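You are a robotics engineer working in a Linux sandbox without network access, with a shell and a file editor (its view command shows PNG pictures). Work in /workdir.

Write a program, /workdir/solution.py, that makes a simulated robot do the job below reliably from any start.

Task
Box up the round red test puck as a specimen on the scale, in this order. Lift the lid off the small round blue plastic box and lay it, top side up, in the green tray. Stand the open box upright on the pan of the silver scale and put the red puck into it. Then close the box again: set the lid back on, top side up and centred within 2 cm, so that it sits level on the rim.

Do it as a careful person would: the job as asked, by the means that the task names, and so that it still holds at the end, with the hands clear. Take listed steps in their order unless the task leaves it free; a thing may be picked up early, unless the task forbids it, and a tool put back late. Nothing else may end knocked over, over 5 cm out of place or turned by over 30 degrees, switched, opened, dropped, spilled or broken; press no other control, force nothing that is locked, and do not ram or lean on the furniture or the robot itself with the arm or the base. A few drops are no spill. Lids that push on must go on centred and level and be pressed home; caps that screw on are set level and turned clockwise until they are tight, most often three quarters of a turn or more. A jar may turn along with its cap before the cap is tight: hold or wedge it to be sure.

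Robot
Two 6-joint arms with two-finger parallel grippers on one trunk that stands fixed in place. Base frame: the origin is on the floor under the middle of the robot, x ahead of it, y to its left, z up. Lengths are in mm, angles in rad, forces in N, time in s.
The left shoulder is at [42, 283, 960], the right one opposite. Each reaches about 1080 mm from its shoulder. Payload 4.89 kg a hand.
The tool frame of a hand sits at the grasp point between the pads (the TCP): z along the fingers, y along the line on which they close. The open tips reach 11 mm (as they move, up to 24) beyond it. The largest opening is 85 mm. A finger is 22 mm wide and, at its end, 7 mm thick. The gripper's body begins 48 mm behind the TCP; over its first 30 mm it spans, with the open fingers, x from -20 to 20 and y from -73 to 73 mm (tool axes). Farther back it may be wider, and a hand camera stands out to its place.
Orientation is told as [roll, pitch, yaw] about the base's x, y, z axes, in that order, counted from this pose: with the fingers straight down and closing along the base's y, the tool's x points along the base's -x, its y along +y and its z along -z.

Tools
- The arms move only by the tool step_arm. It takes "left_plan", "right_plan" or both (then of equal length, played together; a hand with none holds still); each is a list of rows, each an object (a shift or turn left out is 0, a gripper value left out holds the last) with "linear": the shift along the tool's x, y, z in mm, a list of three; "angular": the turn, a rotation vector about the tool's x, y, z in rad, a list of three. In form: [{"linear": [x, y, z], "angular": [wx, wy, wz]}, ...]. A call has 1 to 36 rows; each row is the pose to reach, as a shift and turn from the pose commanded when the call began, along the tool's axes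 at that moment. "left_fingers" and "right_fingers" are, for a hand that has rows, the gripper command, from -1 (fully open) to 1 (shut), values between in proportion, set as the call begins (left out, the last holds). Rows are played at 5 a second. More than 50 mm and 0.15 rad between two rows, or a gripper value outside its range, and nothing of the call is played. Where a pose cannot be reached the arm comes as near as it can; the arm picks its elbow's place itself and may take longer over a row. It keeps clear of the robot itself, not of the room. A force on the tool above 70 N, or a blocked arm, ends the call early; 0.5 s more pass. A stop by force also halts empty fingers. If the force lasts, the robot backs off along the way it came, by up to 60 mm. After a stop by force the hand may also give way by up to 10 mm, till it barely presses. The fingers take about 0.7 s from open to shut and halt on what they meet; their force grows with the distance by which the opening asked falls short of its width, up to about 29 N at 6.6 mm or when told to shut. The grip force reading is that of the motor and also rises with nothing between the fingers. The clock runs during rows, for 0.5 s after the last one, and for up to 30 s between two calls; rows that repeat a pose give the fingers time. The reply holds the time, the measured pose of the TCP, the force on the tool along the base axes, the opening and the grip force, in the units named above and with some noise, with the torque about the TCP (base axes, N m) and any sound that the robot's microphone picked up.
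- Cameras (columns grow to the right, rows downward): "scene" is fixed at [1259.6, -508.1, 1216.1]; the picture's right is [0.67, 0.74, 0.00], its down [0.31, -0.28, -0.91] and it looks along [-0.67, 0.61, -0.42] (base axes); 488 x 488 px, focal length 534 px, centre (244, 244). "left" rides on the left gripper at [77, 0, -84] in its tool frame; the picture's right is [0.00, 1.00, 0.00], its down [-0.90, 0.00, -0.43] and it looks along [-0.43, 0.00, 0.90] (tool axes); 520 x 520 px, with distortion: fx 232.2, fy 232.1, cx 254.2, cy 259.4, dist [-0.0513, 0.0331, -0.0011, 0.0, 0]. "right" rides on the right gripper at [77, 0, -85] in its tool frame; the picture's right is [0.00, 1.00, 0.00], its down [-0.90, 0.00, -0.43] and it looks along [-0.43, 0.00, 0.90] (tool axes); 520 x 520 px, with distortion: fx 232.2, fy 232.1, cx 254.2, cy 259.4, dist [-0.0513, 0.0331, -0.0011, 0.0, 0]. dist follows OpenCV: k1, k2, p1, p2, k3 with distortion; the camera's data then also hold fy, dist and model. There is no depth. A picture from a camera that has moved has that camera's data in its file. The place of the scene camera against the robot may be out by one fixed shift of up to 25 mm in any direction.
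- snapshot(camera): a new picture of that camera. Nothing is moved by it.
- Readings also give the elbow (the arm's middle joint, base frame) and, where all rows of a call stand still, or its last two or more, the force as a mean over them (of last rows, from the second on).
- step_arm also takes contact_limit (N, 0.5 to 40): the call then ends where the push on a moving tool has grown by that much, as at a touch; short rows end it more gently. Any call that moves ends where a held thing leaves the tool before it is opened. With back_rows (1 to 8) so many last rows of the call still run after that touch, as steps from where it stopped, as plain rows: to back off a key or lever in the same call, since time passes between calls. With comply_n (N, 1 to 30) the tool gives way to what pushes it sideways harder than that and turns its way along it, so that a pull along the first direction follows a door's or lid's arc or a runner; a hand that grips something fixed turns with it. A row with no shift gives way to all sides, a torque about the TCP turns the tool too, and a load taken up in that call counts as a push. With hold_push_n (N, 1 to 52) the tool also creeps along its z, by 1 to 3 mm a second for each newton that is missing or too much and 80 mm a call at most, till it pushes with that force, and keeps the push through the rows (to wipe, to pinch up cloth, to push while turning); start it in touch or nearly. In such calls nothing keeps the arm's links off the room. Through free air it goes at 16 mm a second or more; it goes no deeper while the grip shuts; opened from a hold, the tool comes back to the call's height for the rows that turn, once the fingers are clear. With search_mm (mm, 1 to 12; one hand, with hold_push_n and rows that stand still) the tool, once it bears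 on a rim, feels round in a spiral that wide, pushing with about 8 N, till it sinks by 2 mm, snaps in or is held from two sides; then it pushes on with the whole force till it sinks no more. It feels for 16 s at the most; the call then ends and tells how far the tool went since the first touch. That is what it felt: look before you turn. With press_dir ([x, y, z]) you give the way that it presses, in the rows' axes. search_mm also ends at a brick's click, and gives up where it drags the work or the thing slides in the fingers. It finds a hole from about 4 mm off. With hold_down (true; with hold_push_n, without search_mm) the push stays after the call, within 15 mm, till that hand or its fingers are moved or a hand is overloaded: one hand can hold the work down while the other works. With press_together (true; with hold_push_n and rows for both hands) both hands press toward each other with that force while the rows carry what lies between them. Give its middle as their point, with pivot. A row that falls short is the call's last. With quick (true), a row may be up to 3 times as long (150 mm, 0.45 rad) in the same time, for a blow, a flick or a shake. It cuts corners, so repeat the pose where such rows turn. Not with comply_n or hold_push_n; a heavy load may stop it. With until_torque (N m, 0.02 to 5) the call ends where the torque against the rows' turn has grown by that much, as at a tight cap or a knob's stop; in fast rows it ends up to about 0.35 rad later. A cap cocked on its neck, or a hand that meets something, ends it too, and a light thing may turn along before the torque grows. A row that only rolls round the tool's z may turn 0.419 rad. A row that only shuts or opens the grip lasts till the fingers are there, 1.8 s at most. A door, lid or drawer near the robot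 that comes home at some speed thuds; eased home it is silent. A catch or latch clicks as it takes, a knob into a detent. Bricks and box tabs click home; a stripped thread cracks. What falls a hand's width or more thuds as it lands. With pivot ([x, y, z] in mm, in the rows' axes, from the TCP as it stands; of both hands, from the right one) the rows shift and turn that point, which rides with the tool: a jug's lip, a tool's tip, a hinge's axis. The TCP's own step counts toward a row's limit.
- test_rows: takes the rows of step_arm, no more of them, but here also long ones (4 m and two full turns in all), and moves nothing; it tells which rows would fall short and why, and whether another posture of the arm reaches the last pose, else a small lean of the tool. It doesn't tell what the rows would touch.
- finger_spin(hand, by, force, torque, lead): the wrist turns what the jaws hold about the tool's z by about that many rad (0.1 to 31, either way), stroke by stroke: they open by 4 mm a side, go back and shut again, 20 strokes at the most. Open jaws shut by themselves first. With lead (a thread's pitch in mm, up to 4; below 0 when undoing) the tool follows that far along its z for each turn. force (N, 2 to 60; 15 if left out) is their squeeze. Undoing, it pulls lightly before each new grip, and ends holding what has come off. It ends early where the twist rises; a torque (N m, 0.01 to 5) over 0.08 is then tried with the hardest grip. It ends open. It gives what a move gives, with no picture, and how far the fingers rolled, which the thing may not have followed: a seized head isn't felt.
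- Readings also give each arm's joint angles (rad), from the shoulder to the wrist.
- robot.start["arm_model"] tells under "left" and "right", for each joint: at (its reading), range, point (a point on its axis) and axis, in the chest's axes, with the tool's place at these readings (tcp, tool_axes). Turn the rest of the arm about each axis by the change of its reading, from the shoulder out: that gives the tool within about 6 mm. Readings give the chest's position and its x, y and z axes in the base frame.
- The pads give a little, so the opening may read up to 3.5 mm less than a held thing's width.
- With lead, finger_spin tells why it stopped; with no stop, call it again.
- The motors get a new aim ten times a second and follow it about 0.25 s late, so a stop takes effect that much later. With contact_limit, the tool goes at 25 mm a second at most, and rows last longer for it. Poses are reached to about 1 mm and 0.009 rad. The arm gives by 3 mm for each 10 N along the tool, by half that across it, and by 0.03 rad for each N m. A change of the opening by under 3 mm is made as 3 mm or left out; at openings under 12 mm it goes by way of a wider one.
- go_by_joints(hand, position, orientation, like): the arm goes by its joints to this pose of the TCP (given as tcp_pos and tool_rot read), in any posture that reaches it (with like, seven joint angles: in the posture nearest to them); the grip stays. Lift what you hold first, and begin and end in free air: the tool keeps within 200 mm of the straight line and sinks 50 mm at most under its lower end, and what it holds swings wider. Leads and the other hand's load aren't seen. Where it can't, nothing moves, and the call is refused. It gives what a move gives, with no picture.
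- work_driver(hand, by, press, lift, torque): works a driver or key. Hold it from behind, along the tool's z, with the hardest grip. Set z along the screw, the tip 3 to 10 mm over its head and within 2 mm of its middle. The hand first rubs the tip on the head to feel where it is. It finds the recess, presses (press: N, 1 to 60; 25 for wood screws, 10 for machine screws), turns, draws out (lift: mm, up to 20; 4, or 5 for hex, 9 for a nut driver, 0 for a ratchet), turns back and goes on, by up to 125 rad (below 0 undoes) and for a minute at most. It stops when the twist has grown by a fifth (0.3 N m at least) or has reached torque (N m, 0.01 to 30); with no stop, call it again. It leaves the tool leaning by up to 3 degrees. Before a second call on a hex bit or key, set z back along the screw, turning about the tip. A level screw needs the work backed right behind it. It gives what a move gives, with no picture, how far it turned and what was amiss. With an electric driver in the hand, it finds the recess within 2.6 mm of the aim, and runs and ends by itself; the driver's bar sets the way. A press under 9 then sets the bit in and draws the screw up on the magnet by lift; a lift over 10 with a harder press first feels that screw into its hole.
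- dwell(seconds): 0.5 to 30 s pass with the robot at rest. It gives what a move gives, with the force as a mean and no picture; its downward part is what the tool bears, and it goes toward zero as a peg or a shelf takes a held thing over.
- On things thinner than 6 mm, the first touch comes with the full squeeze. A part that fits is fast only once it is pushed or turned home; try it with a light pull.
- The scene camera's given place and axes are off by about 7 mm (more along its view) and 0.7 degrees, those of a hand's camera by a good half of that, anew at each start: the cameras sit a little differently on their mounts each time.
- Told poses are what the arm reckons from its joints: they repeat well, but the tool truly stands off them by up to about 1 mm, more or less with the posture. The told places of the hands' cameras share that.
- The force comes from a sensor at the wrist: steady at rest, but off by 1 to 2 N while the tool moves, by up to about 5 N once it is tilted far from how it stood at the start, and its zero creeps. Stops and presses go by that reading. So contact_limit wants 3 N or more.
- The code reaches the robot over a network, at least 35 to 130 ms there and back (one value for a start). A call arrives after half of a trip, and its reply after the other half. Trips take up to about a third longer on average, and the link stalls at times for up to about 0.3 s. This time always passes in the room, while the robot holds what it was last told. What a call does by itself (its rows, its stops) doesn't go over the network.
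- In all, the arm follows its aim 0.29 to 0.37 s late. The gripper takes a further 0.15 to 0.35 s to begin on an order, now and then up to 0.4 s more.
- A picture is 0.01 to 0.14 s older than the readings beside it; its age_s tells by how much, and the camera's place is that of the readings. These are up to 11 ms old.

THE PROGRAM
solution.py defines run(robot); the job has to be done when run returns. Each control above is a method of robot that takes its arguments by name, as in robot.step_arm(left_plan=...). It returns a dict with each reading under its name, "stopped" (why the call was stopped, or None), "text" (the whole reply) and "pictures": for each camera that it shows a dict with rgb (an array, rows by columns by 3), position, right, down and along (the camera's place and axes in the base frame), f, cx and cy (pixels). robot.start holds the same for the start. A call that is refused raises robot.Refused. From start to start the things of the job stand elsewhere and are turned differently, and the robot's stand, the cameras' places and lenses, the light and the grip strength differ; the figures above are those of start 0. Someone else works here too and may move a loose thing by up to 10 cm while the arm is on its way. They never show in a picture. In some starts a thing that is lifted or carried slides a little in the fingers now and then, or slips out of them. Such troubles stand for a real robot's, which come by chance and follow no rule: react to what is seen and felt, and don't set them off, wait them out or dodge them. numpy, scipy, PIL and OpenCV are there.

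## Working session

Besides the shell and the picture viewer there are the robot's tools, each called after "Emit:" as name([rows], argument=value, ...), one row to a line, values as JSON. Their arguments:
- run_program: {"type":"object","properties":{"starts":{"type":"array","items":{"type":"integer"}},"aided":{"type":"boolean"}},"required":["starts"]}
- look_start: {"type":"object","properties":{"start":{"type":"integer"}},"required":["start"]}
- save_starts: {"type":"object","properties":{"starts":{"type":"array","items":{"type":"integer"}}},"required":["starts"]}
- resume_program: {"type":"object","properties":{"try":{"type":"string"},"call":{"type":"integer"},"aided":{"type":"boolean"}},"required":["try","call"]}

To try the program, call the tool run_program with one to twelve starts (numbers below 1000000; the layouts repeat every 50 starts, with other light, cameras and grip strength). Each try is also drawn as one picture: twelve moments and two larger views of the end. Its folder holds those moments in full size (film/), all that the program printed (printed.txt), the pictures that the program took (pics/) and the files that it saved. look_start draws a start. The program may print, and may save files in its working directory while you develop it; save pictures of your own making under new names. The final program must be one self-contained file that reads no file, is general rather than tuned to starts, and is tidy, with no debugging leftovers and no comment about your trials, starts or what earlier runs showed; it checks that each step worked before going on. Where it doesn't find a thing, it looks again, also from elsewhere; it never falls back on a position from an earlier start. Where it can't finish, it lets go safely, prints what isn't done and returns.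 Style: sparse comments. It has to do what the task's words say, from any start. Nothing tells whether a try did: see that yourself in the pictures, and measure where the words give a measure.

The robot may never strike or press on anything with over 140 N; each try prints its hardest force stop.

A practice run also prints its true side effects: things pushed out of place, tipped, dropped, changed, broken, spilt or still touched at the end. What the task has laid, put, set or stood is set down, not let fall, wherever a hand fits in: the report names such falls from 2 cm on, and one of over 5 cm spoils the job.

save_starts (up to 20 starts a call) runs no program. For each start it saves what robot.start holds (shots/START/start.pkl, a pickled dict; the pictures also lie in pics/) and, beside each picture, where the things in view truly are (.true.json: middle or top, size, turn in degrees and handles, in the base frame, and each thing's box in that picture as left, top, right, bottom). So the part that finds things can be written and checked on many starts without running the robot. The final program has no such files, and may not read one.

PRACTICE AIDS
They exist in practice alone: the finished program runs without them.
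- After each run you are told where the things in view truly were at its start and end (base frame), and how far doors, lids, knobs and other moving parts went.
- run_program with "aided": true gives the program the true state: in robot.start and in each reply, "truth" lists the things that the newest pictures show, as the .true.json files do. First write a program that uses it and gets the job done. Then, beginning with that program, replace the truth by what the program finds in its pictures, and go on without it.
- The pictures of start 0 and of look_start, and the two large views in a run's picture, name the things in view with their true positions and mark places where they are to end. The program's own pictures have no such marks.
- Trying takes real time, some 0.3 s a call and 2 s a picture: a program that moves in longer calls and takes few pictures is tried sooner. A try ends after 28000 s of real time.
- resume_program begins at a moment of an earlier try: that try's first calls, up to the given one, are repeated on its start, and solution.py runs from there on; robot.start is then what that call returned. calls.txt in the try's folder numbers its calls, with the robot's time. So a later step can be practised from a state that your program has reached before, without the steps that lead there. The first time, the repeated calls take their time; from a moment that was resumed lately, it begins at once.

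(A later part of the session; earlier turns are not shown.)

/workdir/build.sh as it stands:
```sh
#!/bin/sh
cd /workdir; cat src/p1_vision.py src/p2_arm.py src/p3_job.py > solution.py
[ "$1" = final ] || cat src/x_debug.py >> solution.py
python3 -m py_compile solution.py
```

```bash
cd /workdir && sed -n 360,700p src/p3_job.py; cat src/x_debug.py
```

```text
    def carry_stance(self, stance, shape, grip):
        """The stance over this one that keeps the load clear of all low things."""
        return stance.moved(max(self.table + CARRY_HEIGHT - shape.lowest(stance.tool.carrying(grip)), 14.0) * UP)

    @staticmethod
    def yaws(arm, point):
        return arm.bearing(point) + np.radians(np.arange(-160, 161, 8))

    def can_work(self, arm, low, high):
        return arm.reaches(low) and arm.reaches(high, 8.0) and arm.forearm(low)[0][2] > self.table + FOREARM_HEIGHT

    def best_grasp(self, arm, shape, site, lean):
        pose = self.where[shape]
        yaws, rises = self.yaws(arm, pose.at), (0.0,)
        if pose.askew:      # the pads must close along its level diameter, and stay above what it leans on
            yaws, rises = pose.slope + np.array([0, np.pi]), (0.0, 4.0)
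        options = []
        for yaw, rise in product(yaws, rises):
            grasp = grasp_stance(shape, pose, site, yaw, lean).moved(rise * UP)
            if self.can_work(arm, grasp, grasp.moved(CARRY_HEIGHT * UP)):
                cost = self.crowding(grasp, shape) + 0.5 * abs(arm.twist(grasp)) + 0.5 * rise
                cost += (14 if pose.upright else 3) * abs(lean) + 14 * release_lean(grasp.tool.relative(pose))[1]
                cost += sum(4.0 for failed in self.failed_grasps if apart(failed.at, grasp.at) < 15
                            and abs(np.sin(failed.yaw - yaw)) < 0.5 and abs(failed.lean - lean) < 0.2)
                options.append((cost, grasp))
        return cheapest(options)

    def best_release(self, arm, shape, site, grip, twist, extra=0.0):
        point, options = self.aim(site), []
        for yaw in self.yaws(arm, point):
            release = release_stance(shape, grip, site, point, yaw, extra)
            hover = self.carry_stance(release, shape, grip)
            if self.can_work(arm, release, hover):
                cost = 0.5 * abs(arm.twist(release) - twist) + 0.3 * abs(arm.twist(release))
                cost += 1.0 * (not arm.reaches(hover.ahead(site.peek), 6.0)) + 3.0 * (not arm.reaches(hover, 18.0))
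                if site in (IN_TRAY, ON_TABLE):
                    cost += self.crowding(release.moved(UP), shape)
                options.append((cost, release, extra))
        return cheapest(options)

    def plan(self, shape, site, arms):
        """The cost, arm and grasp that bring the thing to the site with the least lean and crowding, or None."""
        pose, plans = self.where[shape], []
        for arm in arms:
            for lean in leans(shape, site):
                if pose.upright and plans and cheapest(plans)[0] < 14 * abs(lean):
                    break
                cost, grasp = self.best_grasp(arm, shape, site, lean) or (0.0, None)
                put = grasp and ((0.0,) if site is ON_TABLE else
                                 self.best_release(arm, shape, site, grasp.tool.relative(pose), arm.twist(grasp)))
                if put:
                    plans.append((cost + put[0] + 1.5 * (arm is not self.working), arm, grasp))
        return cheapest(plans)

    def route(self, shape, site, arms):
        """Arm, grasp and stop: the site, or the table if the thing must be righted or go to the other arm."""
        for stop in [site, ON_TABLE] if self.where[shape].upright else [ON_TABLE]:
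            plan = self.plan(shape, stop, arms)
            if plan:
                return plan[1], plan[2], stop
        return self.nearest_arm(self.where[shape].at), None, None

    def bare_spot(self, wish, arms, shape):
        """The place nearest the wish that these arms reach and that is seen to be bare table."""
        ticks = np.arange(-400, 401, 5)
        grid = block(ticks, ticks, (0,)).reshape(len(ticks), -1, 3) + at_height(wish, self.table)
        bare = np.any([view.read(view.tabletop, grid) > 0.55 for view in self.views], axis=0)
        spots = grid[5 * cv2.distanceTransform(bare.astype(np.uint8), cv2.DIST_L2, 5) > BARE_SPOT.radius]
        for failed in self.failed_spots:
            spots = spots[apart(spots, failed.at) > BARE_SPOT.radius]
        for other in {*LOOSE, TRAY, SCALE} - {shape}:
            spots = spots[apart(spots, self.where[other].at) > other.radius + 85]
        for spot in spots[np.argsort(apart(spots, wish))][::8]:
            if not any(self.shortfall(arm, spot) for arm in arms):
                return Pose(spot)
        raise Trouble("no free spot on the table")

    # -- handling

    def pick(self, arm, shape, grasp):
        above, expected = grasp.moved(CARRY_HEIGHT * UP), self.where[shape]
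        self.failed_grasps.append(grasp)        # till it has worked
        if abs(arm.twist(grasp) - arm.twist(arm.stance)) + abs(grasp.lean) > 0.7:       # turn while still high up
            arm.go(arm.drawn_in(above.at_height(arm.tool.at[2])))
        arm.go(above)
        view = self.look(arm)
        pose = fit([view], shape, expected)
        if pose.score < 0.55 or apart(pose.at, expected.at) > 15:
            self.where[shape] = self.seen_in(view, shape, expected.at) or expected
            raise Trouble(f"the {shape.name} isn't where it was")
        self.where[shape], grasp = pose, grasp.moved(pose.at - expected.at)
        if self.opening(shape, grasp.at) < OPEN_GAP:
            arm.set_gap(self.opening(shape, grasp.at))
        self.unsure.add(shape)
        arm.go(grasp.at_height(max(self.table + TRAY.height + 32, grasp.at[2] + 14)))
        if arm.feel(grasp) and arm.tool.at[2] > grasp.at[2] + (7 if pose.askew else 2):
            if self.in_tray(grasp.at):
                arm.set_gap(arm.gap - 4)        # lest the fingers be wedged in it
            raise Trouble(f"the fingers met something on the way to the {shape.name}")
        seen = fit([self.look(arm)], shape, pose)
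        if seen.score < 0.3 or apart(seen.at, pose.at) > 5:
            raise Trouble(f"the {shape.name} isn't between the fingers")
        arm.set_gap(0)
        if not arm.holds(shape):
            arm.set_gap(self.opening(shape, grasp.at))
            raise Trouble(f"the fingers didn't get the {shape.name}")
        arm.load, arm.grip = shape, arm.tool.relative(seen)
        arm.grip.at[1] = 0
        self.failed_grasps.pop()
        arm.go(arm.drawn_in(self.carry_stance(arm.stance, shape, arm.grip)), 12.0)
        self.look(arm)

    def sight(self, view, site):
        """The pose of a site's marker in a view that the load partly blocks, or None."""
        marker, last = site.marker, self.where[site.marker]
        if site is ON_TABLE or site is ON_PAN and scale_stands(view, last):
            return last
        if site is ON_PAN:
            return self.seen_in(view, SCALE, last.at)
        pose = fit([view], marker, last, least=0.4)
        return pose if pose.score > 0.7 else self.seen_in(view, marker, last.at)

    def line_up(self, arm, site):
        """Carry the load over the site as it is now seen; returns the stance that puts it down there."""
        shape, marker = arm.load, site.marker
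        for _ in range(5):
            puts = (self.best_release(arm, shape, site, arm.grip, arm.twist(arm.stance), extra)
                    for extra in (0.0, 0.05, -0.05, 0.1, -0.1))
            put = next(filter(None, puts), None)
            if put is None:
                raise Trouble(f"this grip doesn't get the {shape.name} {site.name}")
            (_, release, extra), expected = put, self.where[marker]
            arm.go(arm.drawn_in(self.carry_stance(release, shape, arm.grip).ahead(site.peek)))
            pose = self.sight(self.look(arm), site)
            if pose is None:
                pose = self.seen_in(self.overlook(arm, expected.at), marker, expected.at)
                if pose is None:
                    self.unsure |= {marker} & {BOX}
                    raise Trouble(f"the {marker.name} isn't where it was")
                self.where[marker] = pose
                continue
            self.where[marker] = pose
            if marker is BOX and not self.placed(BOX, ON_PAN):
                raise Trouble("the box has left the pan")
            if apart(pose.at, expected.at) > 25 or abs(np.sin(pose.yaw - expected.yaw)) > 0.1:
                continue
            if site.peek:
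                release = release_stance(shape, arm.grip, site, self.aim(site), release.yaw, extra)
                arm.go(self.carry_stance(release, shape, arm.grip))
                again = fit([self.look(arm)], marker, pose, least=0.2)
                if again.score < 0.4 or apart(again.at, pose.at) > 5:
                    continue
            return release_stance(shape, arm.grip, site, self.aim(site), release.yaw, extra)
        raise Trouble(f"can't line the {shape.name} up {site.name}")

    def put(self, arm, site):
        shape, release = arm.load, self.line_up(arm, site)
        arm.go(self.carry_stance(release, shape, arm.grip), 10.0)
        touched = arm.feel(release.moved(5 * UP)) or arm.feel(release.moved(-6 * UP), 1.5)
        if arm.tool.at[2] > release.at[2] + 6 or not (touched or site is ON_TABLE):
            raise Trouble(f"the {shape.name} didn't come down {site.name} as it should")
        if arm.tool.carrying(arm.grip).upright:
            self.unsure.discard(shape)
        self.let_go(arm)
        self.where[shape] = Pose(self.aim(site))

    def let_go(self, arm):
        shape, arm.load = arm.load, None
        self.where[shape] = arm.tool.carrying(arm.grip)
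        arm.set_gap(self.opening(shape, self.where[shape].at))
        arm.go(arm.drawn_in(arm.stance.moved(45 * UP)), 12.0)
        if arm.gap < OPEN_GAP - 2:
            arm.set_gap(OPEN_GAP)

    def set_aside(self, arm, wish, arms):
        self.where[BARE_SPOT] = self.bare_spot(wish, arms, arm.load)
        self.failed_spots.append(self.where[BARE_SPOT])     # till it has worked
        self.put(arm, ON_TABLE)
        self.failed_spots.pop()

    def drag(self, arm, shape):
        """With the shut fingertips on top of a thing, slide it away from what keeps the fingers from it."""
        pose = self.where[shape]
        middle = shape.middle(pose)
        if self.in_tray(middle):
            way = self.where[TRAY].at - middle
        elif pose.askew:
            way = 25 * heading(pose.slope) * np.copysign(1, pose.axes[2, 2])
        else:
            way = self.bare_spot(middle, [arm], shape).at - middle
        way = at_height(way, 0) * 30 / max(apart(way, 0), 30)
        tips = Stance(at_height(middle, shape.lowest(pose) + finger_reach(0) - 3), arm.bearing(middle))
        arm.go(arm.drawn_in(tips.moved(CLEAR_HEIGHT * UP)))
        arm.set_gap(0)
        self.unsure.add(shape)
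        if arm.feel(tips, 3.0):
            arm.move(arm.stance.moved(way), 3.0, hold_push_n=3.0)
            self.where[shape] = Pose(pose.at + way, pose.axes)

    # -- checking

    def check(self, arm, shape, site):
        """See from above what has become of the thing that was just put down."""
        if site is IN_BOX:
            self.puck_in_box(arm)
        elif site is ON_BOX:
            self.check_closed(arm)
        elif site is not ON_TABLE:
            self.inspect(arm, shape)
            marker = self.seen_in(self.views[-1], site.marker, self.where[site.marker].at)
            if marker:
                self.where[site.marker] = marker
            else:
                self.inspect(arm, site.marker)
            self.lid_was_laid |= site is IN_TRAY and self.placed(LID, IN_TRAY)
            if self.puck_inside and shape is BOX:
                self.puck_in_box(arm)

    def puck_in_box(self, arm):
        """It is in if its red fills the box and hides none of the rim."""
        self.inspect(arm, BOX)
        box, view = self.where[BOX], self.views[-1]
        top, rim = (view.read(view.masks["red"], box.to_world(points)).mean()
                    for points in (ring(15, BOX_FLOOR + PUCK.height), ring(BOX.radius, BOX.height)))
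        self.puck_inside = top > 0.7 and rim < 0.06
        if self.puck_inside:
            self.where[PUCK] = Pose(self.centre(IN_BOX))
        return self.puck_inside

    def check_closed(self, arm):
        """From a slant both the lid and the wall of the box under it show."""
        point, stance = self.where[BOX].at, arm.stance
        arm.go(arm.drawn_in(Stance(point + 125 * UP - 55 * heading(stance.yaw), stance.yaw, stance.lean)))
        view = self.look(arm)
        lid = self.seen_in(view, LID, point)
        if lid is None:
            self.inspect(arm, LID)
            return
        self.where[LID] = lid
        view = view.without(LID.parts, lid)
        box = fit([view], BOX, self.where[BOX], least=0.25)
        if box.score > 0.5:
            self.where[BOX] = box
        elif not self.placed(LID, ON_BOX):
            self.where[BOX] = self.seen_in(view, BOX, point) or self.where[BOX]

    # -- the steps

    def transfer(self, shape, site):
        if site in (IN_TRAY, ON_PAN):
            self.inspect(self.nearest_arm(self.where[site.marker].at), site.marker)
        if CLOSED_BOX in self.where:
            self.find_closed_box(self.nearest_arm(self.where[CLOSED_BOX].at))
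        start, box = self.where[shape].at, self.where[BOX].at
        if site is IN_BOX and apart(start, box) < 120 and self.puck_in_box(self.nearest_arm(box)):
            return
        arm = self.nearest_arm(start) if shape in self.unsure else self.route(shape, site, self.arms)[0]
        self.inspect(arm, shape)
        choice, grasp, stop = self.route(shape, site, self.arms)
        if choice is not arm:
            arm = choice
            self.inspect(arm, shape)
            _, grasp, stop = self.route(shape, site, [arm])
        pose = self.where[shape]
        if grasp is None:
            self.drag(arm, shape)
            raise Trouble(f"the fingers couldn't get at the {shape.name}")
        self.pick(arm, shape, grasp)
        if not pose.upright:
            self.rise(arm, CLOSE_HEIGHT)
            self.set_aside(arm, pose.at, [arm])
        elif stop is ON_TABLE:
            self.set_aside(arm, (pose.at + self.aim(site)) / 2, self.arms)
        else:
            self.put(arm, stop)
        self.check(arm, shape, stop)

    def recover(self):
        """Get both hands empty, open and clear; a load is set down, not dropped."""
        for arm in self.arms:
            if arm.load:
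                arm.reading = self.robot.dwell(seconds=0.5)
            if arm.load and arm.holds(arm.load):
                try:
                    self.rise(arm)
                    self.set_aside(arm, arm.tool.at, [arm])
                except Trouble:
                    if arm.load and arm.holds(arm.load):
                        arm.feel(arm.stance.at_height(self.table + 15))
                        self.let_go(arm)
            if arm.load:
                self.where[arm.load], arm.load = Pose(at_height(arm.tool.at, self.table)), None
            self.rise(arm)
            if arm.gap < OPEN_GAP - 2:
                arm.set_gap(OPEN_GAP)

    def work(self):
        self.survey()
        for _ in range(ROUNDS):
            if not self.steps_left():
                break
            try:
                self.recover()
                self.transfer(*self.steps_left()[0])
            except (Trouble, self.robot.Refused) as trouble:
                print(f"Trying again: {trouble}.")


def run(robot):
    job = Job(robot)
    try:
        job.work()
    except (Trouble, robot.Refused) as trouble:
        print(f"Giving up: {trouble}.")
    try:
        job.recover()
        for arm in job.arms:
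            job.park(arm)
    except (Trouble, robot.Refused) as trouble:
        print(f"The hands may not be clear: {trouble}.")
    left = [f"{shape.name} {site.name}" for shape, site in job.steps_left()]
    print("Not done: " + ", ".join(left) + "." if left else "Done: the puck is boxed up on the scale.")


def _debug():
    import time
    def fmt(p):
        return None if p is None else '%s tilt %.2f s %.2f' % (p.at.round(1), p.tilt, p.score)
    log = open('log.txt', 'w')
    def say(*a): print(*a, file=log, flush=True)
    def wrap(cls, name, show):
        f = getattr(cls, name)
        def g(self, *a, **k):
            r = f(self, *a, **k)
            show(self, r, *a, **k)
            return r
        setattr(cls, name, g)
    def head(cls, name):
        f = getattr(cls, name)
        def g(self, *a, **k):
            say('>>', name, *[getattr(x, 'name', None) or getattr(x, 'side', '') for x in a])
            try:
                return f(self, *a, **k)
            except Trouble as e:
                say('!! ', name, e)
                raise
        setattr(cls, name, g)
    n = [0]
    wrap(Arm, '__init__', lambda a, r, *x: say('told', a.side, a.told_mount.at.round(2)))
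    def s_play(a, r, poses, **o):
        rd = a.reading; st = a.stance
        say('    %s t%.1f -> %s yaw %.2f lean %.2f err %s gap %.1f F %s %s %s' % (a.side[0], rd['t'], st.at.round(1), st.yaw, st.lean, (st.at - poses[-1].at).round(1), a.gap, rd[a.side + '_wrist_force'], o or '', (r or '')[:110]))
        for k in rd:
            if 'sound' in k or 'hear' in k: say('      SOUND', k, rd[k])
    wrap(Arm, 'play', s_play)
    def s_look(a, r, pic=None):
        n[0] += 1
        say('  look', n[0], a.side, 'mount %s %.2f' % (a.mount.at.round(1), a.mount.score), a.load and ('grip %s lean %.3f s %.2f' % (a.grip.at.round(1), np.arctan2(-a.grip.axes[0, 2], -a.grip.axes[2, 2]), a.grip.score)) or '')
    wrap(Arm, 'look', s_look)
    wrap(Job, 'seen_in', lambda j, r, v, s, *a, **k: say('  seen', s.name, fmt(r)))
    wrap(Job, 'sight', lambda j, r, v, s, *a, **k: say('  sight', s.name, fmt(r)))
    wrap(Job, 'measure_table', lambda j, r, *a: say('  table', j.table))
    wrap(Job, 'find_closed_box', lambda j, r, *a: say('  table', j.table, fmt(j.where[BOX])))
    wrap(Job, 'check_closed', lambda j, r, *a: say('  closed', fmt(j.where[LID]), fmt(j.where[BOX])))
    wrap(Job, 'route', lambda j, r, *a: say('  route none') if r[1] is None else say('  route', r[0].side, 'twist %.2f lean %.2f' % (r[0].twist(r[1]), r[1].lean), r[2].name, 'clear %.1f' % j.clearance(r[1], a[0]), 'pan', j.pan_side.round(1)))
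    wrap(Job, 'examine', lambda j, r, a, s: say('  examined', s.name, fmt(j.where[s]), 'axis', j.where[s].axes[:, 2].round(2), 'unsure' * (s in j.unsure)))
    wrap(Job, 'puck_in_box', lambda j, r, *a: say('  puck inside', r))
    wrap(Job, 'glimpse', lambda j, r, v, s, *a: r is not None and r.score == 0 and say('  glimpsed', s.name, fmt(r)))
    for name in ('transfer', 'pick', 'put', 'check', 'search', 'set_aside', 'drag', 'examine'):
        head(Job, name)
    f0 = globals()['fit']
    def f1(view, shape, pose, *a, **k):
        import sys
        r = f0(view, shape, pose, *a, **k)
        c = sys._getframe(1).f_code.co_name
        if c in ('pick', 'line_up', 'check_closed', 'sight', 'check', 'examine'): say('  fit', c, shape.name, fmt(r))
        return r
    globals()['fit'] = f1
    t0 = globals()['fit_tumbled']
    def t1(views, shape, rough):
        r = t0(views, shape, rough); say('  tumbled', shape.name, fmt(r), r.axes[:, 2].round(2)); return r
    globals()['fit_tumbled'] = t1
    globals()['_say'] = say


_debug()
```

```bash
cd /workdir && ./build.sh && tail -n 5 solution.py && grep -c HARNESS solution.py; grep -n "truth" solution.py | head; cat lg.sh
```

```text
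    globals()['fit_tumbled'] = t1
    globals()['_say'] = say


_debug()
0
#!/bin/sh
# lg.sh DIR FROMPATTERN N : compact log
sed -e 's/ mount \[[^]]*\] [0-9.]*//' -e 's/; the commanded pose.*//' -e 's/stopped in row \([0-9]*\) ([a-z]* hand):/STOP \1/' -e "s/{'contact_limit': 4.5}/FEEL/" -e "s/{'[a-z]*_fingers': [-0-9.e]*}/FING/" -e 's/ err \[[^]]*\]//' -e 's/the force on the tool changed by as much as was asked/touch/' -e 's/  */ /g' runs/$1/log.txt | awk -v p="$2" -v n="${3:-1000}" 'f||index($0,p){f=1; if(c++<n) print}'
```

Emit:
run_program(starts=[55,60,67,72,76,79,103,111,128,133], aided=false)

```text
start 55: the program ran to its end; ended at 165 s after 99 calls; force stops 0; side effects: none; picture: runs/016_start55/film.png
truly, at the start (base frame, mm): tin lid middle [757.0, -92.0, 795.0], turned -45.0 degrees; parts tray middle [526.0, 19.0, 780.0], turned -90.0 degrees; round tin middle [757.0, -92.0, 775.0], turned -45.0 degrees; parts scale pan top [786.0, 201.0, 778.0], turned -42.0 degrees; test puck middle [590.0, -140.0, 772.0], turned 102.0 degrees; phone middle [636.0, 354.0, 764.0], turned -33.0 degrees; parts scale middle [774.0, 188.0, 769.0], turned -42.0 degrees; pad cord middle [887.0, 388.0, 762.0]; parts scale tare button middle [758.0, 87.0, 779.0], slid to -0.0 (shut 0.0, open 2.0); charging pad middle [771.0, 502.0, 764.0], turned -45.0 degrees; brass insert middle [590.0, -140.0, 781.0], slid to 0.0 (shut 0.0, open 5.0); usb plug middle [1010.0, 334.0, 764.0], turned 174.0 degrees; usb charger middle [1001.0, 117.0, 775.0], turned -25.0 degrees
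truly, at the end (base frame, mm): tin lid middle [783.0, 200.0, 813.0], turned -33.0 degrees; parts tray middle [526.0, 19.0, 780.0], turned -90.0 degrees; round tin middle [784.0, 201.0, 793.0], turned -23.0 degrees; parts scale pan top [786.0, 201.0, 778.0], turned -42.0 degrees; phone middle [636.0, 354.0, 764.0], turned -33.0 degrees; charging pad middle [771.0, 502.0, 764.0], turned -45.0 degrees
truly, parts that move: parts scale tare button slides from 0 (shut) to 2 (open) mm: -0 at the start, -0 to -0 on the way, -0 at the end; brass insert slides from 0 (shut) to 5 (open) mm: 0 at the start, 0 to 0 on the way, 0 at the end; left case latch turns from 0 (shut) to 80 (open) degrees: 0 at the start, 0 to 0 on the way, 0 at the end; green charger prongs turns from 0 (shut) to 90 (open) degrees: 0 at the start, 0 to 0 on the way, 0 at the end; orange charger prongs turns from 0 (shut) to 90 (open) degrees: 0 at the start, 0 to 0 on the way, 0 at the end; outlet switch turns from -12 (shut) to 12 (open) degrees: -12 at the start, -12 to -12 on the way, -12 at the end
Done: the puck is boxed up on the scale.

start 60: the program ran to its end; ended at 154 s after 100 calls; force stops 0; side effects: none; picture: runs/016_start60/film.png
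truly, at the start (base frame, mm): tin lid middle [792.0, -57.0, 795.0], turned -45.0 degrees; parts tray middle [647.0, -88.0, 780.0], turned -61.0 degrees; round tin middle [792.0, -57.0, 775.0], turned -45.0 degrees; parts scale pan top [822.0, 236.0, 778.0], turned -42.0 degrees; test puck middle [873.0, 46.0, 772.0], turned 88.0 degrees; phone middle [672.0, 389.0, 764.0], turned -33.0 degrees; parts scale middle [810.0, 223.0, 769.0], turned -42.0 degrees; parts scale tare button middle [793.0, 122.0, 779.0], slid to -0.0 (shut 0.0, open 2.0); brass insert middle [873.0, 46.0, 781.0], slid to 0.0 (shut 0.0, open 5.0)
truly, at the end (base frame, mm): tin lid middle [817.0, 242.0, 813.0], turned -35.0 degrees; parts tray middle [647.0, -88.0, 780.0], turned -61.0 degrees; round tin middle [817.0, 242.0, 793.0], turned -18.0 degrees; parts scale pan top [822.0, 236.0, 778.0], turned -42.0 degrees; phone middle [672.0, 389.0, 764.0], turned -33.0 degrees
truly, parts that move: parts scale tare button slides from 0 (shut) to 2 (open) mm: -0 at the start, -0 to -0 on the way, -0 at the end; brass insert slides from 0 (shut) to 5 (open) mm: 0 at the start, 0 to 0 on the way, 0 at the end; green charger prongs turns from 0 (shut) to 90 (open) degrees: 0 at the start, 0 to 0 on the way, 0 at the end; left case latch turns from 0 (shut) to 80 (open) degrees: 0 at the start, 0 to 0 on the way, 0 at the end; orange charger prongs turns from 0 (shut) to 90 (open) degrees: 0 at the start, 0 to 0 on the way, 0 at the end; outlet switch turns from -12 (shut) to 12 (open) degrees: -12 at the start, -12 to -12 on the way, -12 at the end
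Done: the puck is boxed up on the scale.

start 67: the program ran to its end; ended at 182 s after 106 calls; force stops 0; side effects: none; picture: runs/016_start67/film.png
truly, at the start (base frame, mm): tin lid middle [720.0, -150.0, 795.0], turned -90.0 degrees; parts tray middle [601.0, 224.0, 780.0], turned -104.0 degrees; round tin middle [720.0, -150.0, 775.0], turned -90.0 degrees; parts scale pan top [948.0, 36.0, 778.0], turned -87.0 degrees; test puck middle [615.0, -233.0, 772.0], turned 31.0 degrees; brass insert middle [615.0, -233.0, 781.0], slid to 0.0 (shut 0.0, open 5.0); phone middle [950.0, 250.0, 764.0], turned -78.0 degrees; parts scale middle [930.0, 35.0, 769.0], turned -87.0 degrees; parts scale tare button middle [847.0, -25.0, 779.0], slid to -0.0 (shut 0.0, open 2.0); usb meter middle [908.0, -223.0, 765.0], turned 110.0 degrees
truly, at the end (base frame, mm): tin lid middle [929.0, 38.0, 813.0], turned -34.0 degrees; parts tray middle [601.0, 224.0, 780.0], turned -104.0 degrees; round tin middle [928.0, 38.0, 793.0], turned -73.0 degrees; parts scale pan top [948.0, 36.0, 778.0], turned -87.0 degrees; left case latch middle [843.0, -543.0, 894.0], turned to 0.0 degrees (shut 0.0, open 80.0)
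truly, parts that move: brass insert slides from 0 (shut) to 5 (open) mm: 0 at the start, 0 to 0 on the way, 0 at the end; parts scale tare button slides from 0 (shut) to 2 (open) mm: -0 at the start, -0 to -0 on the way, -0 at the end; green charger prongs turns from 0 (shut) to 90 (open) degrees: 0 at the start, 0 to 0 on the way, 0 at the end; orange charger prongs turns from 0 (shut) to 90 (open) degrees: 0 at the start, 0 to 0 on the way, 0 at the end; left case latch turns from 0 (shut) to 80 (open) degrees: 0 at the start, 0 to 0 on the way, 0 at the end
Done: the puck is boxed up on the scale.

start 72: the program ran to its end; ended at 166 s after 101 calls; force stops 0; side effects: none; picture: runs/016_start72/film.png
truly, at the start (base frame, mm): tin lid middle [721.0, -57.0, 795.0], turned -45.0 degrees; parts tray middle [441.0, 9.0, 780.0], turned -129.0 degrees; round tin middle [721.0, -57.0, 775.0], turned -45.0 degrees; parts scale pan top [751.0, 236.0, 778.0], turned -42.0 degrees; test puck middle [1020.0, -57.0, 772.0], turned 17.0 degrees; phone middle [601.0, 389.0, 764.0], turned -33.0 degrees; parts scale tare button middle [722.0, 122.0, 779.0], slid to -0.0 (shut 0.0, open 2.0); parts scale middle [739.0, 223.0, 769.0], turned -42.0 degrees
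truly, at the end (base frame, mm): tin lid middle [749.0, 238.0, 813.0], turned -64.0 degrees; parts tray middle [441.0, 9.0, 780.0], turned -129.0 degrees; round tin middle [749.0, 238.0, 793.0], turned -22.0 degrees; parts scale pan top [751.0, 236.0, 778.0], turned -42.0 degrees; phone middle [601.0, 389.0, 764.0], turned -33.0 degrees; charging pad middle [735.0, 537.0, 764.0], turned -45.0 degrees
truly, parts that move: parts scale tare button slides from 0 (shut) to 2 (open) mm: -0 at the start, -0 to -0 on the way, -0 at the end; brass insert slides from 0 (shut) to 5 (open) mm: 0 at the start, 0 to 0 on the way, 0 at the end; left case latch turns from 0 (shut) to 80 (open) degrees: 0 at the start, 0 to 0 on the way, 0 at the end; green charger prongs turns from 0 (shut) to 90 (open) degrees: 0 at the start, 0 to 0 on the way, 0 at the end; orange charger prongs turns from 0 (shut) to 90 (open) degrees: 0 at the start, 0 to 0 on the way, 0 at the end; outlet switch turns from -12 (shut) to 12 (open) degrees: -12 at the start, -12 to -12 on the way, -12 at the end; carrying handle turns from 0 (shut) to 90 (open) degrees: 0 at the start, 0 to 0 on the way, 0 at the end
Done: the puck is boxed up on the scale.

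start 76: the program ran to its end; ended at 168 s after 100 calls; force stops 0; side effects: none; picture: runs/016_start76/film.png
truly, at the start (base frame, mm): tin lid middle [757.0, -92.0, 795.0], turned -45.0 degrees; parts tray middle [461.0, 93.0, 780.0], turned 169.0 degrees; round tin middle [757.0, -92.0, 775.0], turned -45.0 degrees; parts scale pan top [786.0, 201.0, 778.0], turned -42.0 degrees; test puck middle [1003.0, -353.0, 772.0], turned 62.0 degrees; parts scale tare button middle [758.0, 87.0, 779.0], slid to -0.0 (shut 0.0, open 2.0); phone middle [636.0, 354.0, 764.0], turned -33.0 degrees; parts scale middle [774.0, 187.0, 769.0], turned -42.0 degrees; brass insert middle [1003.0, -353.0, 781.0], slid to 0.0 (shut 0.0, open 5.0)
truly, at the end (base frame, mm): tin lid middle [794.0, 203.0, 813.0], turned -60.0 degrees; parts tray middle [461.0, 93.0, 780.0], turned 169.0 degrees; round tin middle [793.0, 202.0, 793.0], turned -18.0 degrees; parts scale pan top [786.0, 201.0, 778.0], turned -42.0 degrees; phone middle [636.0, 354.0, 764.0], turned -33.0 degrees; charging pad middle [771.0, 502.0, 764.0], turned -45.0 degrees
truly, parts that move: parts scale tare button slides from 0 (shut) to 2 (open) mm: -0 at the start, -0 to -0 on the way, -0 at the end; brass insert slides from 0 (shut) to 5 (open) mm: 0 at the start, 0 to 0 on the way, 0 at the end; green charger prongs turns from 0 (shut) to 90 (open) degrees: 0 at the start, 0 to 0 on the way, 0 at the end; left case latch turns from 0 (shut) to 80 (open) degrees: 0 at the start, 0 to 0 on the way, 0 at the end; orange charger prongs turns from 0 (shut) to 90 (open) degrees: 0 at the start, 0 to 0 on the way, 0 at the end; carrying handle turns from 0 (shut) to 90 (open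) degrees: 0 at the start, 0 to 0 on the way, 0 at the end; case lid turns from 0 (shut) to 102 (open) degrees: -0 at the start, -0 to -0 on the way, -0 at the end; right case latch turns from 0 (shut) to 80 (open) degrees: 0 at the start, 0 to 0 on the way, 0 at the end
Done: the puck is boxed up on the scale.

start 79: the program ran to its end; ended at 178 s after 105 calls; force stops 0; side effects: none; picture: runs/016_start79/film.png
truly, at the start (base frame, mm): tin lid middle [686.0, -92.0, 795.0], turned -45.0 degrees; parts tray middle [450.0, 48.0, 780.0], turned -165.0 degrees; round tin middle [686.0, -92.0, 775.0], turned -45.0 degrees; parts scale pan top [716.0, 201.0, 778.0], turned -42.0 degrees; test puck middle [905.0, -384.0, 772.0], turned 40.0 degrees; parts scale middle [703.0, 188.0, 769.0], turned -42.0 degrees; parts scale tare button middle [687.0, 87.0, 779.0], slid to -0.0 (shut 0.0, open 2.0); phone middle [566.0, 354.0, 764.0], turned -33.0 degrees; pad cord middle [816.0, 388.0, 762.0]; usb charger middle [930.0, 117.0, 775.0], turned -25.0 degrees; usb plug middle [939.0, 334.0, 764.0], turned 174.0 degrees; charging pad middle [700.0, 502.0, 764.0], turned -45.0 degrees; usb meter middle [870.0, -10.0, 765.0], turned 155.0 degrees; orange charger prongs middle [1013.0, 171.0, 775.0], turned to 0.0 degrees (shut 0.0, open 90.0); usb charger middle [1032.0, 184.0, 775.0], turned -80.0 degrees
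truly, at the end (base frame, mm): tin lid middle [723.0, 199.0, 813.0], turned -103.0 degrees; parts tray middle [450.0, 48.0, 780.0], turned -165.0 degrees; round tin middle [723.0, 199.0, 793.0], turned -20.0 degrees; parts scale pan top [716.0, 201.0, 778.0], turned -42.0 degrees; phone middle [566.0, 354.0, 764.0], turned -33.0 degrees; charging pad middle [700.0, 502.0, 764.0], turned -45.0 degrees; parts scale middle [703.0, 188.0, 769.0], turned -42.0 degrees
truly, parts that move: parts scale tare button slides from 0 (shut) to 2 (open) mm: -0 at the start, -0 to -0 on the way, -0 at the end; orange charger prongs turns from 0 (shut) to 90 (open) degrees: 0 at the start, 0 to 0 on the way, 0 at the end; brass insert slides from 0 (shut) to 5 (open) mm: 0 at the start, 0 to 0 on the way, 0 at the end; left case latch turns from 0 (shut) to 80 (open) degrees: 0 at the start, 0 to 0 on the way, 0 at the end; green charger prongs turns from 0 (shut) to 90 (open) degrees: 0 at the start, 0 to 0 on the way, 0 at the end; carrying handle turns from 0 (shut) to 90 (open) degrees: 0 at the start, 0 to 0 on the way, 0 at the end; case lid turns from 0 (shut) to 102 (open) degrees: -0 at the start, -0 to -0 on the way, -0 at the end
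Trying again: the puck isn't where it was.
Done: the puck is boxed up on the scale.

start 103: the program ran to its end; ended at 160 s after 99 calls; force stops 0; side effects: none; picture: runs/016_start103/film.png
truly, at the start (base frame, mm): tin lid middle [686.0, -92.0, 795.0], turned -45.0 degrees; parts tray middle [499.0, -10.0, 780.0], turned -98.0 degrees; round tin middle [686.0, -92.0, 775.0], turned -45.0 degrees; parts scale pan top [716.0, 201.0, 778.0], turned -42.0 degrees; test puck middle [905.0, -300.0, 772.0], turned -74.0 degrees; parts scale tare button middle [687.0, 87.0, 779.0], slid to -0.0 (shut 0.0, open 2.0); parts scale middle [703.0, 188.0, 769.0], turned -42.0 degrees; brass insert middle [905.0, -300.0, 781.0], slid to 0.0 (shut 0.0, open 5.0); phone middle [566.0, 354.0, 764.0], turned -33.0 degrees
truly, at the end (base frame, mm): tin lid middle [715.0, 204.0, 813.0], turned -73.0 degrees; parts tray middle [499.0, -10.0, 780.0], turned -98.0 degrees; round tin middle [715.0, 204.0, 793.0], turned -26.0 degrees; parts scale pan top [716.0, 201.0, 778.0], turned -42.0 degrees; phone middle [566.0, 354.0, 764.0], turned -33.0 degrees; charging pad middle [700.0, 502.0, 764.0], turned -45.0 degrees; parts scale middle [703.0, 188.0, 769.0], turned -42.0 degrees
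truly, parts that move: parts scale tare button slides from 0 (shut) to 2 (open) mm: -0 at the start, -0 to -0 on the way, -0 at the end; brass insert slides from 0 (shut) to 5 (open) mm: 0 at the start, 0 to 0 on the way, 0 at the end; green charger prongs turns from 0 (shut) to 90 (open) degrees: 0 at the start, 0 to 0 on the way, 0 at the end; orange charger prongs turns from 0 (shut) to 90 (open) degrees: 0 at the start, 0 to 0 on the way, 0 at the end; outlet switch turns from -12 (shut) to 12 (open) degrees: -12 at the start, -12 to -12 on the way, -12 at the end; case lid turns from 0 (shut) to 102 (open) degrees: -0 at the start, -0 to -0 on the way, -0 at the end; left case latch turns from 0 (shut) to 80 (open) degrees: 0 at the start, 0 to 0 on the way, 0 at the end; carrying handle turns from 0 (shut) to 90 (open) degrees: 0 at the start, 0 to 0 on the way, 0 at the end
Done: the puck is boxed up on the scale.

start 111: the program ran to its end; ended at 199 s after 123 calls; force stops 0; side effects: none; picture: runs/016_start111/film.png
truly, at the start (base frame, mm): tin lid middle [757.0, -92.0, 795.0], turned -45.0 degrees; parts tray middle [594.0, -24.0, 780.0], turned 67.0 degrees; round tin middle [757.0, -92.0, 775.0], turned -45.0 degrees; parts scale pan top [786.0, 201.0, 778.0], turned -42.0 degrees; test puck middle [1008.0, -195.0, 772.0], turned -64.0 degrees; phone middle [636.0, 354.0, 764.0], turned -33.0 degrees; parts scale tare button middle [758.0, 87.0, 779.0], slid to -0.0 (shut 0.0, open 2.0); parts scale middle [774.0, 187.0, 769.0], turned -42.0 degrees
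truly, at the end (base frame, mm): tin lid middle [783.0, 202.0, 813.0], turned -29.0 degrees; parts tray middle [594.0, -24.0, 780.0], turned 67.0 degrees; round tin middle [782.0, 201.0, 793.0], turned -31.0 degrees; parts scale pan top [786.0, 201.0, 778.0], turned -42.0 degrees; phone middle [636.0, 354.0, 764.0], turned -33.0 degrees; charging pad middle [771.0, 502.0, 764.0], turned -45.0 degrees
truly, parts that move: parts scale tare button slides from 0 (shut) to 2 (open) mm: -0 at the start, -0 to -0 on the way, -0 at the end; brass insert slides from 0 (shut) to 5 (open) mm: 0 at the start, 0 to 0 on the way, 0 at the end; left case latch turns from 0 (shut) to 80 (open) degrees: 0 at the start, 0 to 0 on the way, 0 at the end; green charger prongs turns from 0 (shut) to 90 (open) degrees: 0 at the start, 0 to 0 on the way, 0 at the end; orange charger prongs turns from 0 (shut) to 90 (open) degrees: 0 at the start, 0 to 0 on the way, 0 at the end; case lid turns from 0 (shut) to 102 (open) degrees: -0 at the start, -0 to -0 on the way, -0 at the end; carrying handle turns from 0 (shut) to 90 (open) degrees: 0 at the start, 0 to 0 on the way, 0 at the end
Trying again: the puck slipped out of the fingers.
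Done: the puck is boxed up on the scale.

start 128: the program ran to its end; ended at 181 s after 102 calls; force stops 0; side effects: none; picture: runs/016_start128/film.png
truly, at the start (base frame, mm): tin lid middle [757.0, -92.0, 795.0], turned -45.0 degrees; parts tray middle [591.0, -144.0, 780.0], turned 103.0 degrees; round tin middle [757.0, -92.0, 775.0], turned -45.0 degrees; parts scale pan top [786.0, 201.0, 778.0], turned -42.0 degrees; test puck middle [764.0, -317.0, 772.0], turned 21.0 degrees; brass insert middle [764.0, -317.0, 781.0], slid to 0.0 (shut 0.0, open 5.0); phone middle [636.0, 354.0, 764.0], turned -33.0 degrees; parts scale tare button middle [758.0, 87.0, 779.0], slid to -0.0 (shut 0.0, open 2.0); parts scale middle [774.0, 187.0, 769.0], turned -42.0 degrees
truly, at the end (base frame, mm): tin lid middle [781.0, 206.0, 813.0], turned 17.0 degrees; parts tray middle [591.0, -144.0, 780.0], turned 103.0 degrees; round tin middle [781.0, 205.0, 793.0], turned -23.0 degrees; parts scale pan top [786.0, 201.0, 778.0], turned -42.0 degrees; phone middle [636.0, 354.0, 764.0], turned -33.0 degrees
truly, parts that move: brass insert slides from 0 (shut) to 5 (open) mm: 0 at the start, 0 to 0 on the way, 0 at the end; parts scale tare button slides from 0 (shut) to 2 (open) mm: -0 at the start, -0 to -0 on the way, -0 at the end; left case latch turns from 0 (shut) to 80 (open) degrees: 0 at the start, 0 to 0 on the way, 0 at the end; green charger prongs turns from 0 (shut) to 90 (open) degrees: 0 at the start, 0 to 0 on the way, 0 at the end; orange charger prongs turns from 0 (shut) to 90 (open) degrees: 0 at the start, 0 to 0 on the way, 0 at the end
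Done: the puck is boxed up on the scale.

start 133: the program ran to its end; ended at 236 s after 144 calls; force stops 0; side effects: none; picture: runs/016_start133/film.png
truly, at the start (base frame, mm): tin lid middle [757.0, -92.0, 795.0], turned -45.0 degrees; parts tray middle [637.0, 16.0, 780.0], turned -159.0 degrees; round tin middle [757.0, -92.0, 775.0], turned -45.0 degrees; parts scale pan top [786.0, 201.0, 778.0], turned -42.0 degrees; test puck middle [695.0, -305.0, 772.0], turned 11.0 degrees; brass insert middle [695.0, -305.0, 781.0], slid to 0.0 (shut 0.0, open 5.0); phone middle [636.0, 354.0, 764.0], turned -33.0 degrees; parts scale tare button middle [758.0, 87.0, 779.0], slid to -0.0 (shut 0.0, open 2.0); parts scale middle [774.0, 187.0, 769.0], turned -42.0 degrees
truly, at the end (base frame, mm): tin lid middle [783.0, 199.0, 813.0], turned -25.0 degrees; parts tray middle [637.0, 16.0, 780.0], turned -159.0 degrees; round tin middle [783.0, 199.0, 793.0], turned -14.0 degrees; parts scale pan top [786.0, 201.0, 778.0], turned -42.0 degrees; phone middle [636.0, 354.0, 764.0], turned -33.0 degrees; charging pad middle [771.0, 502.0, 764.0], turned -45.0 degrees
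truly, parts that move: brass insert slides from 0 (shut) to 5 (open) mm: 0 at the start, 0 to 0 on the way, 0 at the end; parts scale tare button slides from 0 (shut) to 2 (open) mm: -0 at the start, -0 to -0 on the way, -0 at the end; green charger prongs turns from 0 (shut) to 90 (open) degrees: 0 at the start, 0 to 0 on the way, 0 at the end; left case latch turns from 0 (shut) to 80 (open) degrees: 0 at the start, 0 to 0 on the way, 0 at the end; orange charger prongs turns from 0 (shut) to 90 (open) degrees: 0 at the start, 0 to 0 on the way, 0 at the end; outlet switch turns from -12 (shut) to 12 (open) degrees: -12 at the start, -12 to -12 on the way, -12 at the end
Trying again: the box isn't between the fingers.
Trying again: the box slipped out of the fingers.
Done: the puck is boxed up on the scale.
```

```bash
cd /workdir && ./lg.sh 016_start133 ">> transfer box" 110; ls runs/016_start133; ls runs/016_start133/pics | head -80
```

```text
>> transfer box on the pan
 l t49.4 -> [774.9 187.9 949.3] yaw -0.14 lean -0.00 gap 85.3 F [-0.2, -0.2, -0.7] 
 look 13 left 
 seen scale [775.1 188. 759.8] tilt 0.00 s 0.76
 route left twist 0.00 lean 0.00 on the pan clear 40.1 pan [2.4 2.6 0. ]
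 l t52.4 -> [757.6 -92.4 949.2] yaw -0.47 lean -0.00 gap 85.3 F [-0.3, 1.0, -0.2] 
 look 14 left 
 seen box [757.6 -93.3 759.8] tilt 0.00 s 0.98
 route left twist -0.00 lean 0.00 on the pan clear 40.1 pan [2.4 2.6 0. ]
>> pick left box 
 l t54.5 -> [758.1 -93.2 843. ] yaw -0.48 lean -0.00 gap 85.3 F [0.5, -0.1, 0.5] 
 look 15 left 
 fit pick box [ 766.4 -104.5 759.8] tilt 0.00 s 0.95
 l t56.2 -> [ 766.7 -104. 832.3] yaw -0.48 lean -0.00 gap 85.3 F [0.7, -0.2, 0.4] 
 l t59.2 -> [ 766.2 -104.8 785. ] yaw -0.48 lean -0.00 gap 85.3 F [0.1, -0.1, 0.0] FEEL 
 look 16 left 
 fit pick box [774.3 -98.4 759.8] tilt 0.00 s 0.03
!! pick the box isn't between the fingers
!! transfer the box isn't between the fingers
 l t60.8 -> [ 765.4 -104.5 845. ] yaw -0.48 lean 0.01 gap 85.3 F [0.4, -0.2, -0.4] 
>> transfer box on the pan
 l t62.4 -> [ 766.1 -105. 889.7] yaw -0.48 lean 0.01 gap 85.3 F [0.2, -0.8, -0.5] 
 l t65.1 -> [773.8 188.5 952.2] yaw -0.13 lean 0.00 gap 85.3 F [0.1, -0.2, -0.2] 
 look 17 left 
 seen scale [775.1 188. 759.8] tilt 0.00 s 0.76
 l t68.0 -> [ 766.9 -105.4 948.6] yaw -0.49 lean -0.00 gap 85.3 F [-0.3, 0.7, 0.7] 
 look 18 left 
 seen box [ 801. -147.3 759.8] tilt 0.00 s 0.97
>> examine left box
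 l t71.5 -> [ 770. -130.3 889.2] yaw -1.70 lean -0.00 gap 85.3 F [0.7, 0.1, 0.4] 
 look 19 left 
 l t76.8 -> [ 770.9 -129.7 889.7] yaw 0.69 lean -0.01 gap 85.3 F [-0.2, -0.5, -0.2] 
 look 20 left 
 l t80.1 -> [ 770.2 -130.5 889.3] yaw -0.51 lean 0.00 gap 85.3 F [0.1, -0.3, 0.4] 
 look 21 left 
 tumbled box [ 799.6 -146.9 762.3] tilt 0.03 s 0.92 [-0.02 0.02 1. ]
 fit examine box [ 800.3 -146.9 759.8] tilt 0.00 s 0.84
 examined box [ 800.3 -146.9 759.8] tilt 0.00 s 0.84 axis [-0. 0. 1.] 
 route left twist 0.00 lean 0.14 on the pan clear 40.0 pan [3. 3.2 0. ]
>> pick left box 
 l t83.2 -> [ 798.6 -146.1 845.4] yaw -0.51 lean 0.13 gap 85.3 F [-0.9, 0.7, 0.6] 
 look 22 left 
 fit pick box [ 800.4 -147.4 759.8] tilt 0.00 s 0.97
 l t84.9 -> [ 799.8 -146.6 831.3] yaw -0.51 lean 0.14 gap 85.3 F [0.5, 0.5, 0.8] 
 l t87.6 -> [ 799.7 -147. 786.7] yaw -0.51 lean 0.14 gap 85.3 F [0.1, 0.2, 0.8] FEEL 
 look 23 left 
 fit pick box [ 800. -147.4 759.8] tilt 0.00 s 0.90
 l t89.8 -> [ 799.7 -147.1 787. ] yaw -0.51 lean 0.14 gap 63.6 F [0.1, 0.2, 0.8] FING 
 l t91.9 -> [ 799.7 -147.2 845.2] yaw -0.51 lean 0.14 gap 63.6 F [0.0, 0.5, -0.2] 
 look 24 left grip [ 3.4 0. 27. ] lean 0.141 s 0.90
>> put left on the pan
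 l t94.1 -> [794.6 -27.9 845.2] yaw -0.37 lean 0.14 gap 11.9 F [0.4, -0.2, 0.3] STOP 6 the held thing left the tool
!! put the box slipped out of the fingers
!! transfer the box slipped out of the fingers
 l t97.0 -> [794.5 -28.2 845.1] yaw -0.37 lean 0.14 gap 85.3 F [-0.1, -0.4, 0.0] FING 
>> transfer box on the pan
 l t98.5 -> [794.4 -28.3 889.7] yaw -0.37 lean 0.14 gap 85.3 F [0.1, 1.0, 0.8] 
 l t100.9 -> [774.8 188.1 951.2] yaw -0.13 lean 0.00 gap 85.3 F [0.1, -0.5, -0.2] 
 look 25 left 
 seen scale [775.1 188. 759.8] tilt 0.00 s 0.76
 l t103.5 -> [794.4 -28.2 949.1] yaw -0.39 lean -0.01 gap 85.3 F [0.8, 0.6, 0.2] 
 look 26 left 
 seen box [799. -88.8 759.8] tilt 0.00 s 0.94
>> examine left box
 l t107.0 -> [799.5 -88.9 889.4] yaw -1.66 lean -0.00 gap 85.3 F [0.4, 0.2, -0.2] 
 look 27 left 
 l t112.5 -> [798.8 -89.5 889.8] yaw 0.74 lean -0.00 gap 85.3 F [0.4, -0.2, 0.2] 
 look 28 left 
 l t115.7 -> [798.8 -88.6 890.1] yaw -0.45 lean -0.00 gap 85.3 F [0.0, -0.2, 0.4] 
 look 29 left 
 tumbled box [798.2 -88. 762.1] tilt 0.02 s 0.90 [-0.02 -0.01 1. ]
 fit examine box [798.5 -88.3 759.8] tilt 0.00 s 0.84
 examined box [798.5 -88.3 759.8] tilt 0.00 s 0.84 axis [-0. 0. 1.] 
 route left twist 0.00 lean 0.00 on the pan clear 40.1 pan [3.7 4. 0. ]
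>> pick left box 
 l t118.4 -> [798.7 -88.4 843.6] yaw -0.46 lean -0.00 gap 85.3 F [0.4, 0.0, 0.1] 
 look 30 left 
 fit pick box [798.5 -88.5 759.8] tilt 0.00 s 0.97
 l t120.1 -> [798.1 -88.2 831.6] yaw -0.46 lean -0.00 gap 85.3 F [0.5, 0.2, 0.5] 
 l t123.1 -> [798.9 -88.5 785.7] yaw -0.45 lean 0.00 gap 85.3 F [0.2, -0.1, -0.2] FEEL 
 look 31 left 
 fit pick box [798.2 -88.7 759.8] tilt 0.00 s 0.92
 l t125.4 -> [799. -88.5 785.8] yaw -0.45 lean 0.00 gap 63.2 F [0.3, -0.3, -0.1] FING 
 l t127.5 -> [798.7 -88.6 843.9] yaw -0.45 lean 0.00 gap 63.2 F [0.5, -0.3, -0.4] 
 look 32 left grip [ 0.6 0. 26. ] lean -0.000 s 0.92
>> put left on the pan
 l t131.3 -> [788.7 201.5 845.2] yaw -0.12 lean 0.00 gap 63.2 F [0.1, 0.0, 0.0] 
 look 33 left grip [ 0.6 0. 26. ] lean -0.000 s 0.92
 sight on the pan [775.1 188. 759.8] tilt 0.00 s 0.76
 l t132.6 -> [787.2 201.3 843.9] yaw -0.11 lean 0.00 gap 63.2 F [0.6, 0.1, -0.1] 
 l t134.9 -> [787.5 200.9 809.4] yaw -0.12 lean 0.00 gap 63.2 F [0.3, 0.0, 0.4] FEEL 
 l t137.0 -> [788.1 201.7 803.9] yaw -0.12 lean 0.00 gap 63.2 F [0.3, 0.5, 1.1] FEEL STOP 7 touch
 l t138.6 -> [788.1 201.7 803.9] yaw -0.11 lean 0.00 gap 85.3 F [0.0, 0.4, 0.0] FING 
 l t140.5 -> [787.7 201.3 848.8] yaw -0.11 lean -0.00 gap 85.3 F [-0.2, 0.6, -0.3] 
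>> check left box on the pan
 l t142.3 -> [787.5 201.2 950.4] yaw -0.12 lean 0.00 gap 85.3 F [-0.4, 0.2, -0.6] 
 look 34 left 
 seen box [788.1 202. 777.8] tilt 0.00 s 0.89
 seen scale [775.1 188. 759.8] tilt 0.00 s 0.81
>> transfer puck in the box
 route left twist -0.98 lean 0.35 in the box clear 30.0 pan [4.5 4.9 0. ]
 l t148.1 -> [ 696.3 -301.7 949.1] yaw -0.71 lean 0.30 gap 85.3 F [-0.1, 1.0, 0.5] 
 look 35 left 
 seen puck [ 697.1 -306.1 759.8] tilt 0.00 s 0.95
 route left twist -0.98 lean 0.35 in the box clear 30.0 pan [4.5 4.9 0. ]
>> pick left puck 
 l t152.9 -> [ 687. -291.1 949.3] yaw -1.68 lean 0.35 gap 85.3 F [0.0, 0.2, -0.1] 
 l t154.6 -> [ 697.7 -299.9 847.4] yaw -1.69 lean 0.35 gap 85.3 F [0.5, 0.3, 0.5] 
 look 36 left 
 fit pick puck [ 695.2 -306.9 759.8] tilt 0.00 s 1.00
calls.txt
film
film.png
log.txt
pics
printed.txt
solution.py
000_left.json
000_left.png
000_right.json
000_right.png
000_scene.json
000_scene.png
004_left.json
004_left.png
006_left.json
006_left.png
009_left.json
009_left.png
011_left.json
011_left.png
014_left.json
014_left.png
017_left.json
017_left.png
021_left.json
021_left.png
023_left.json
023_left.png
026_left.json
026_left.png
037_left.json
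037_left.png
039_left.json
039_left.png
042_left.json
042_left.png
044_left.json
044_left.png
048_left.json
048_left.png
053_left.json
053_left.png
055_left.json
055_left.png
058_left.json
058_left.png
061_left.json
061_left.png
063_left.json
063_left.png
066_left.json
066_left.png
069_left.json
069_left.png
073_left.json
073_left.png
081_left.json
081_left.png
083_left.json
083_left.png
086_left.json
086_left.png
088_left.json
088_left.png
091_left.json
091_left.png
093_left.json
093_left.png
097_left.json
097_left.png
100_left.json
100_left.png
103_left.json
103_left.png
111_left.json
111_left.png
114_left.json
114_left.png
117_left.json
117_left.png
122_left.json
122_left.png
126_left.json
126_left.png
128_left.json
128_left.png
```

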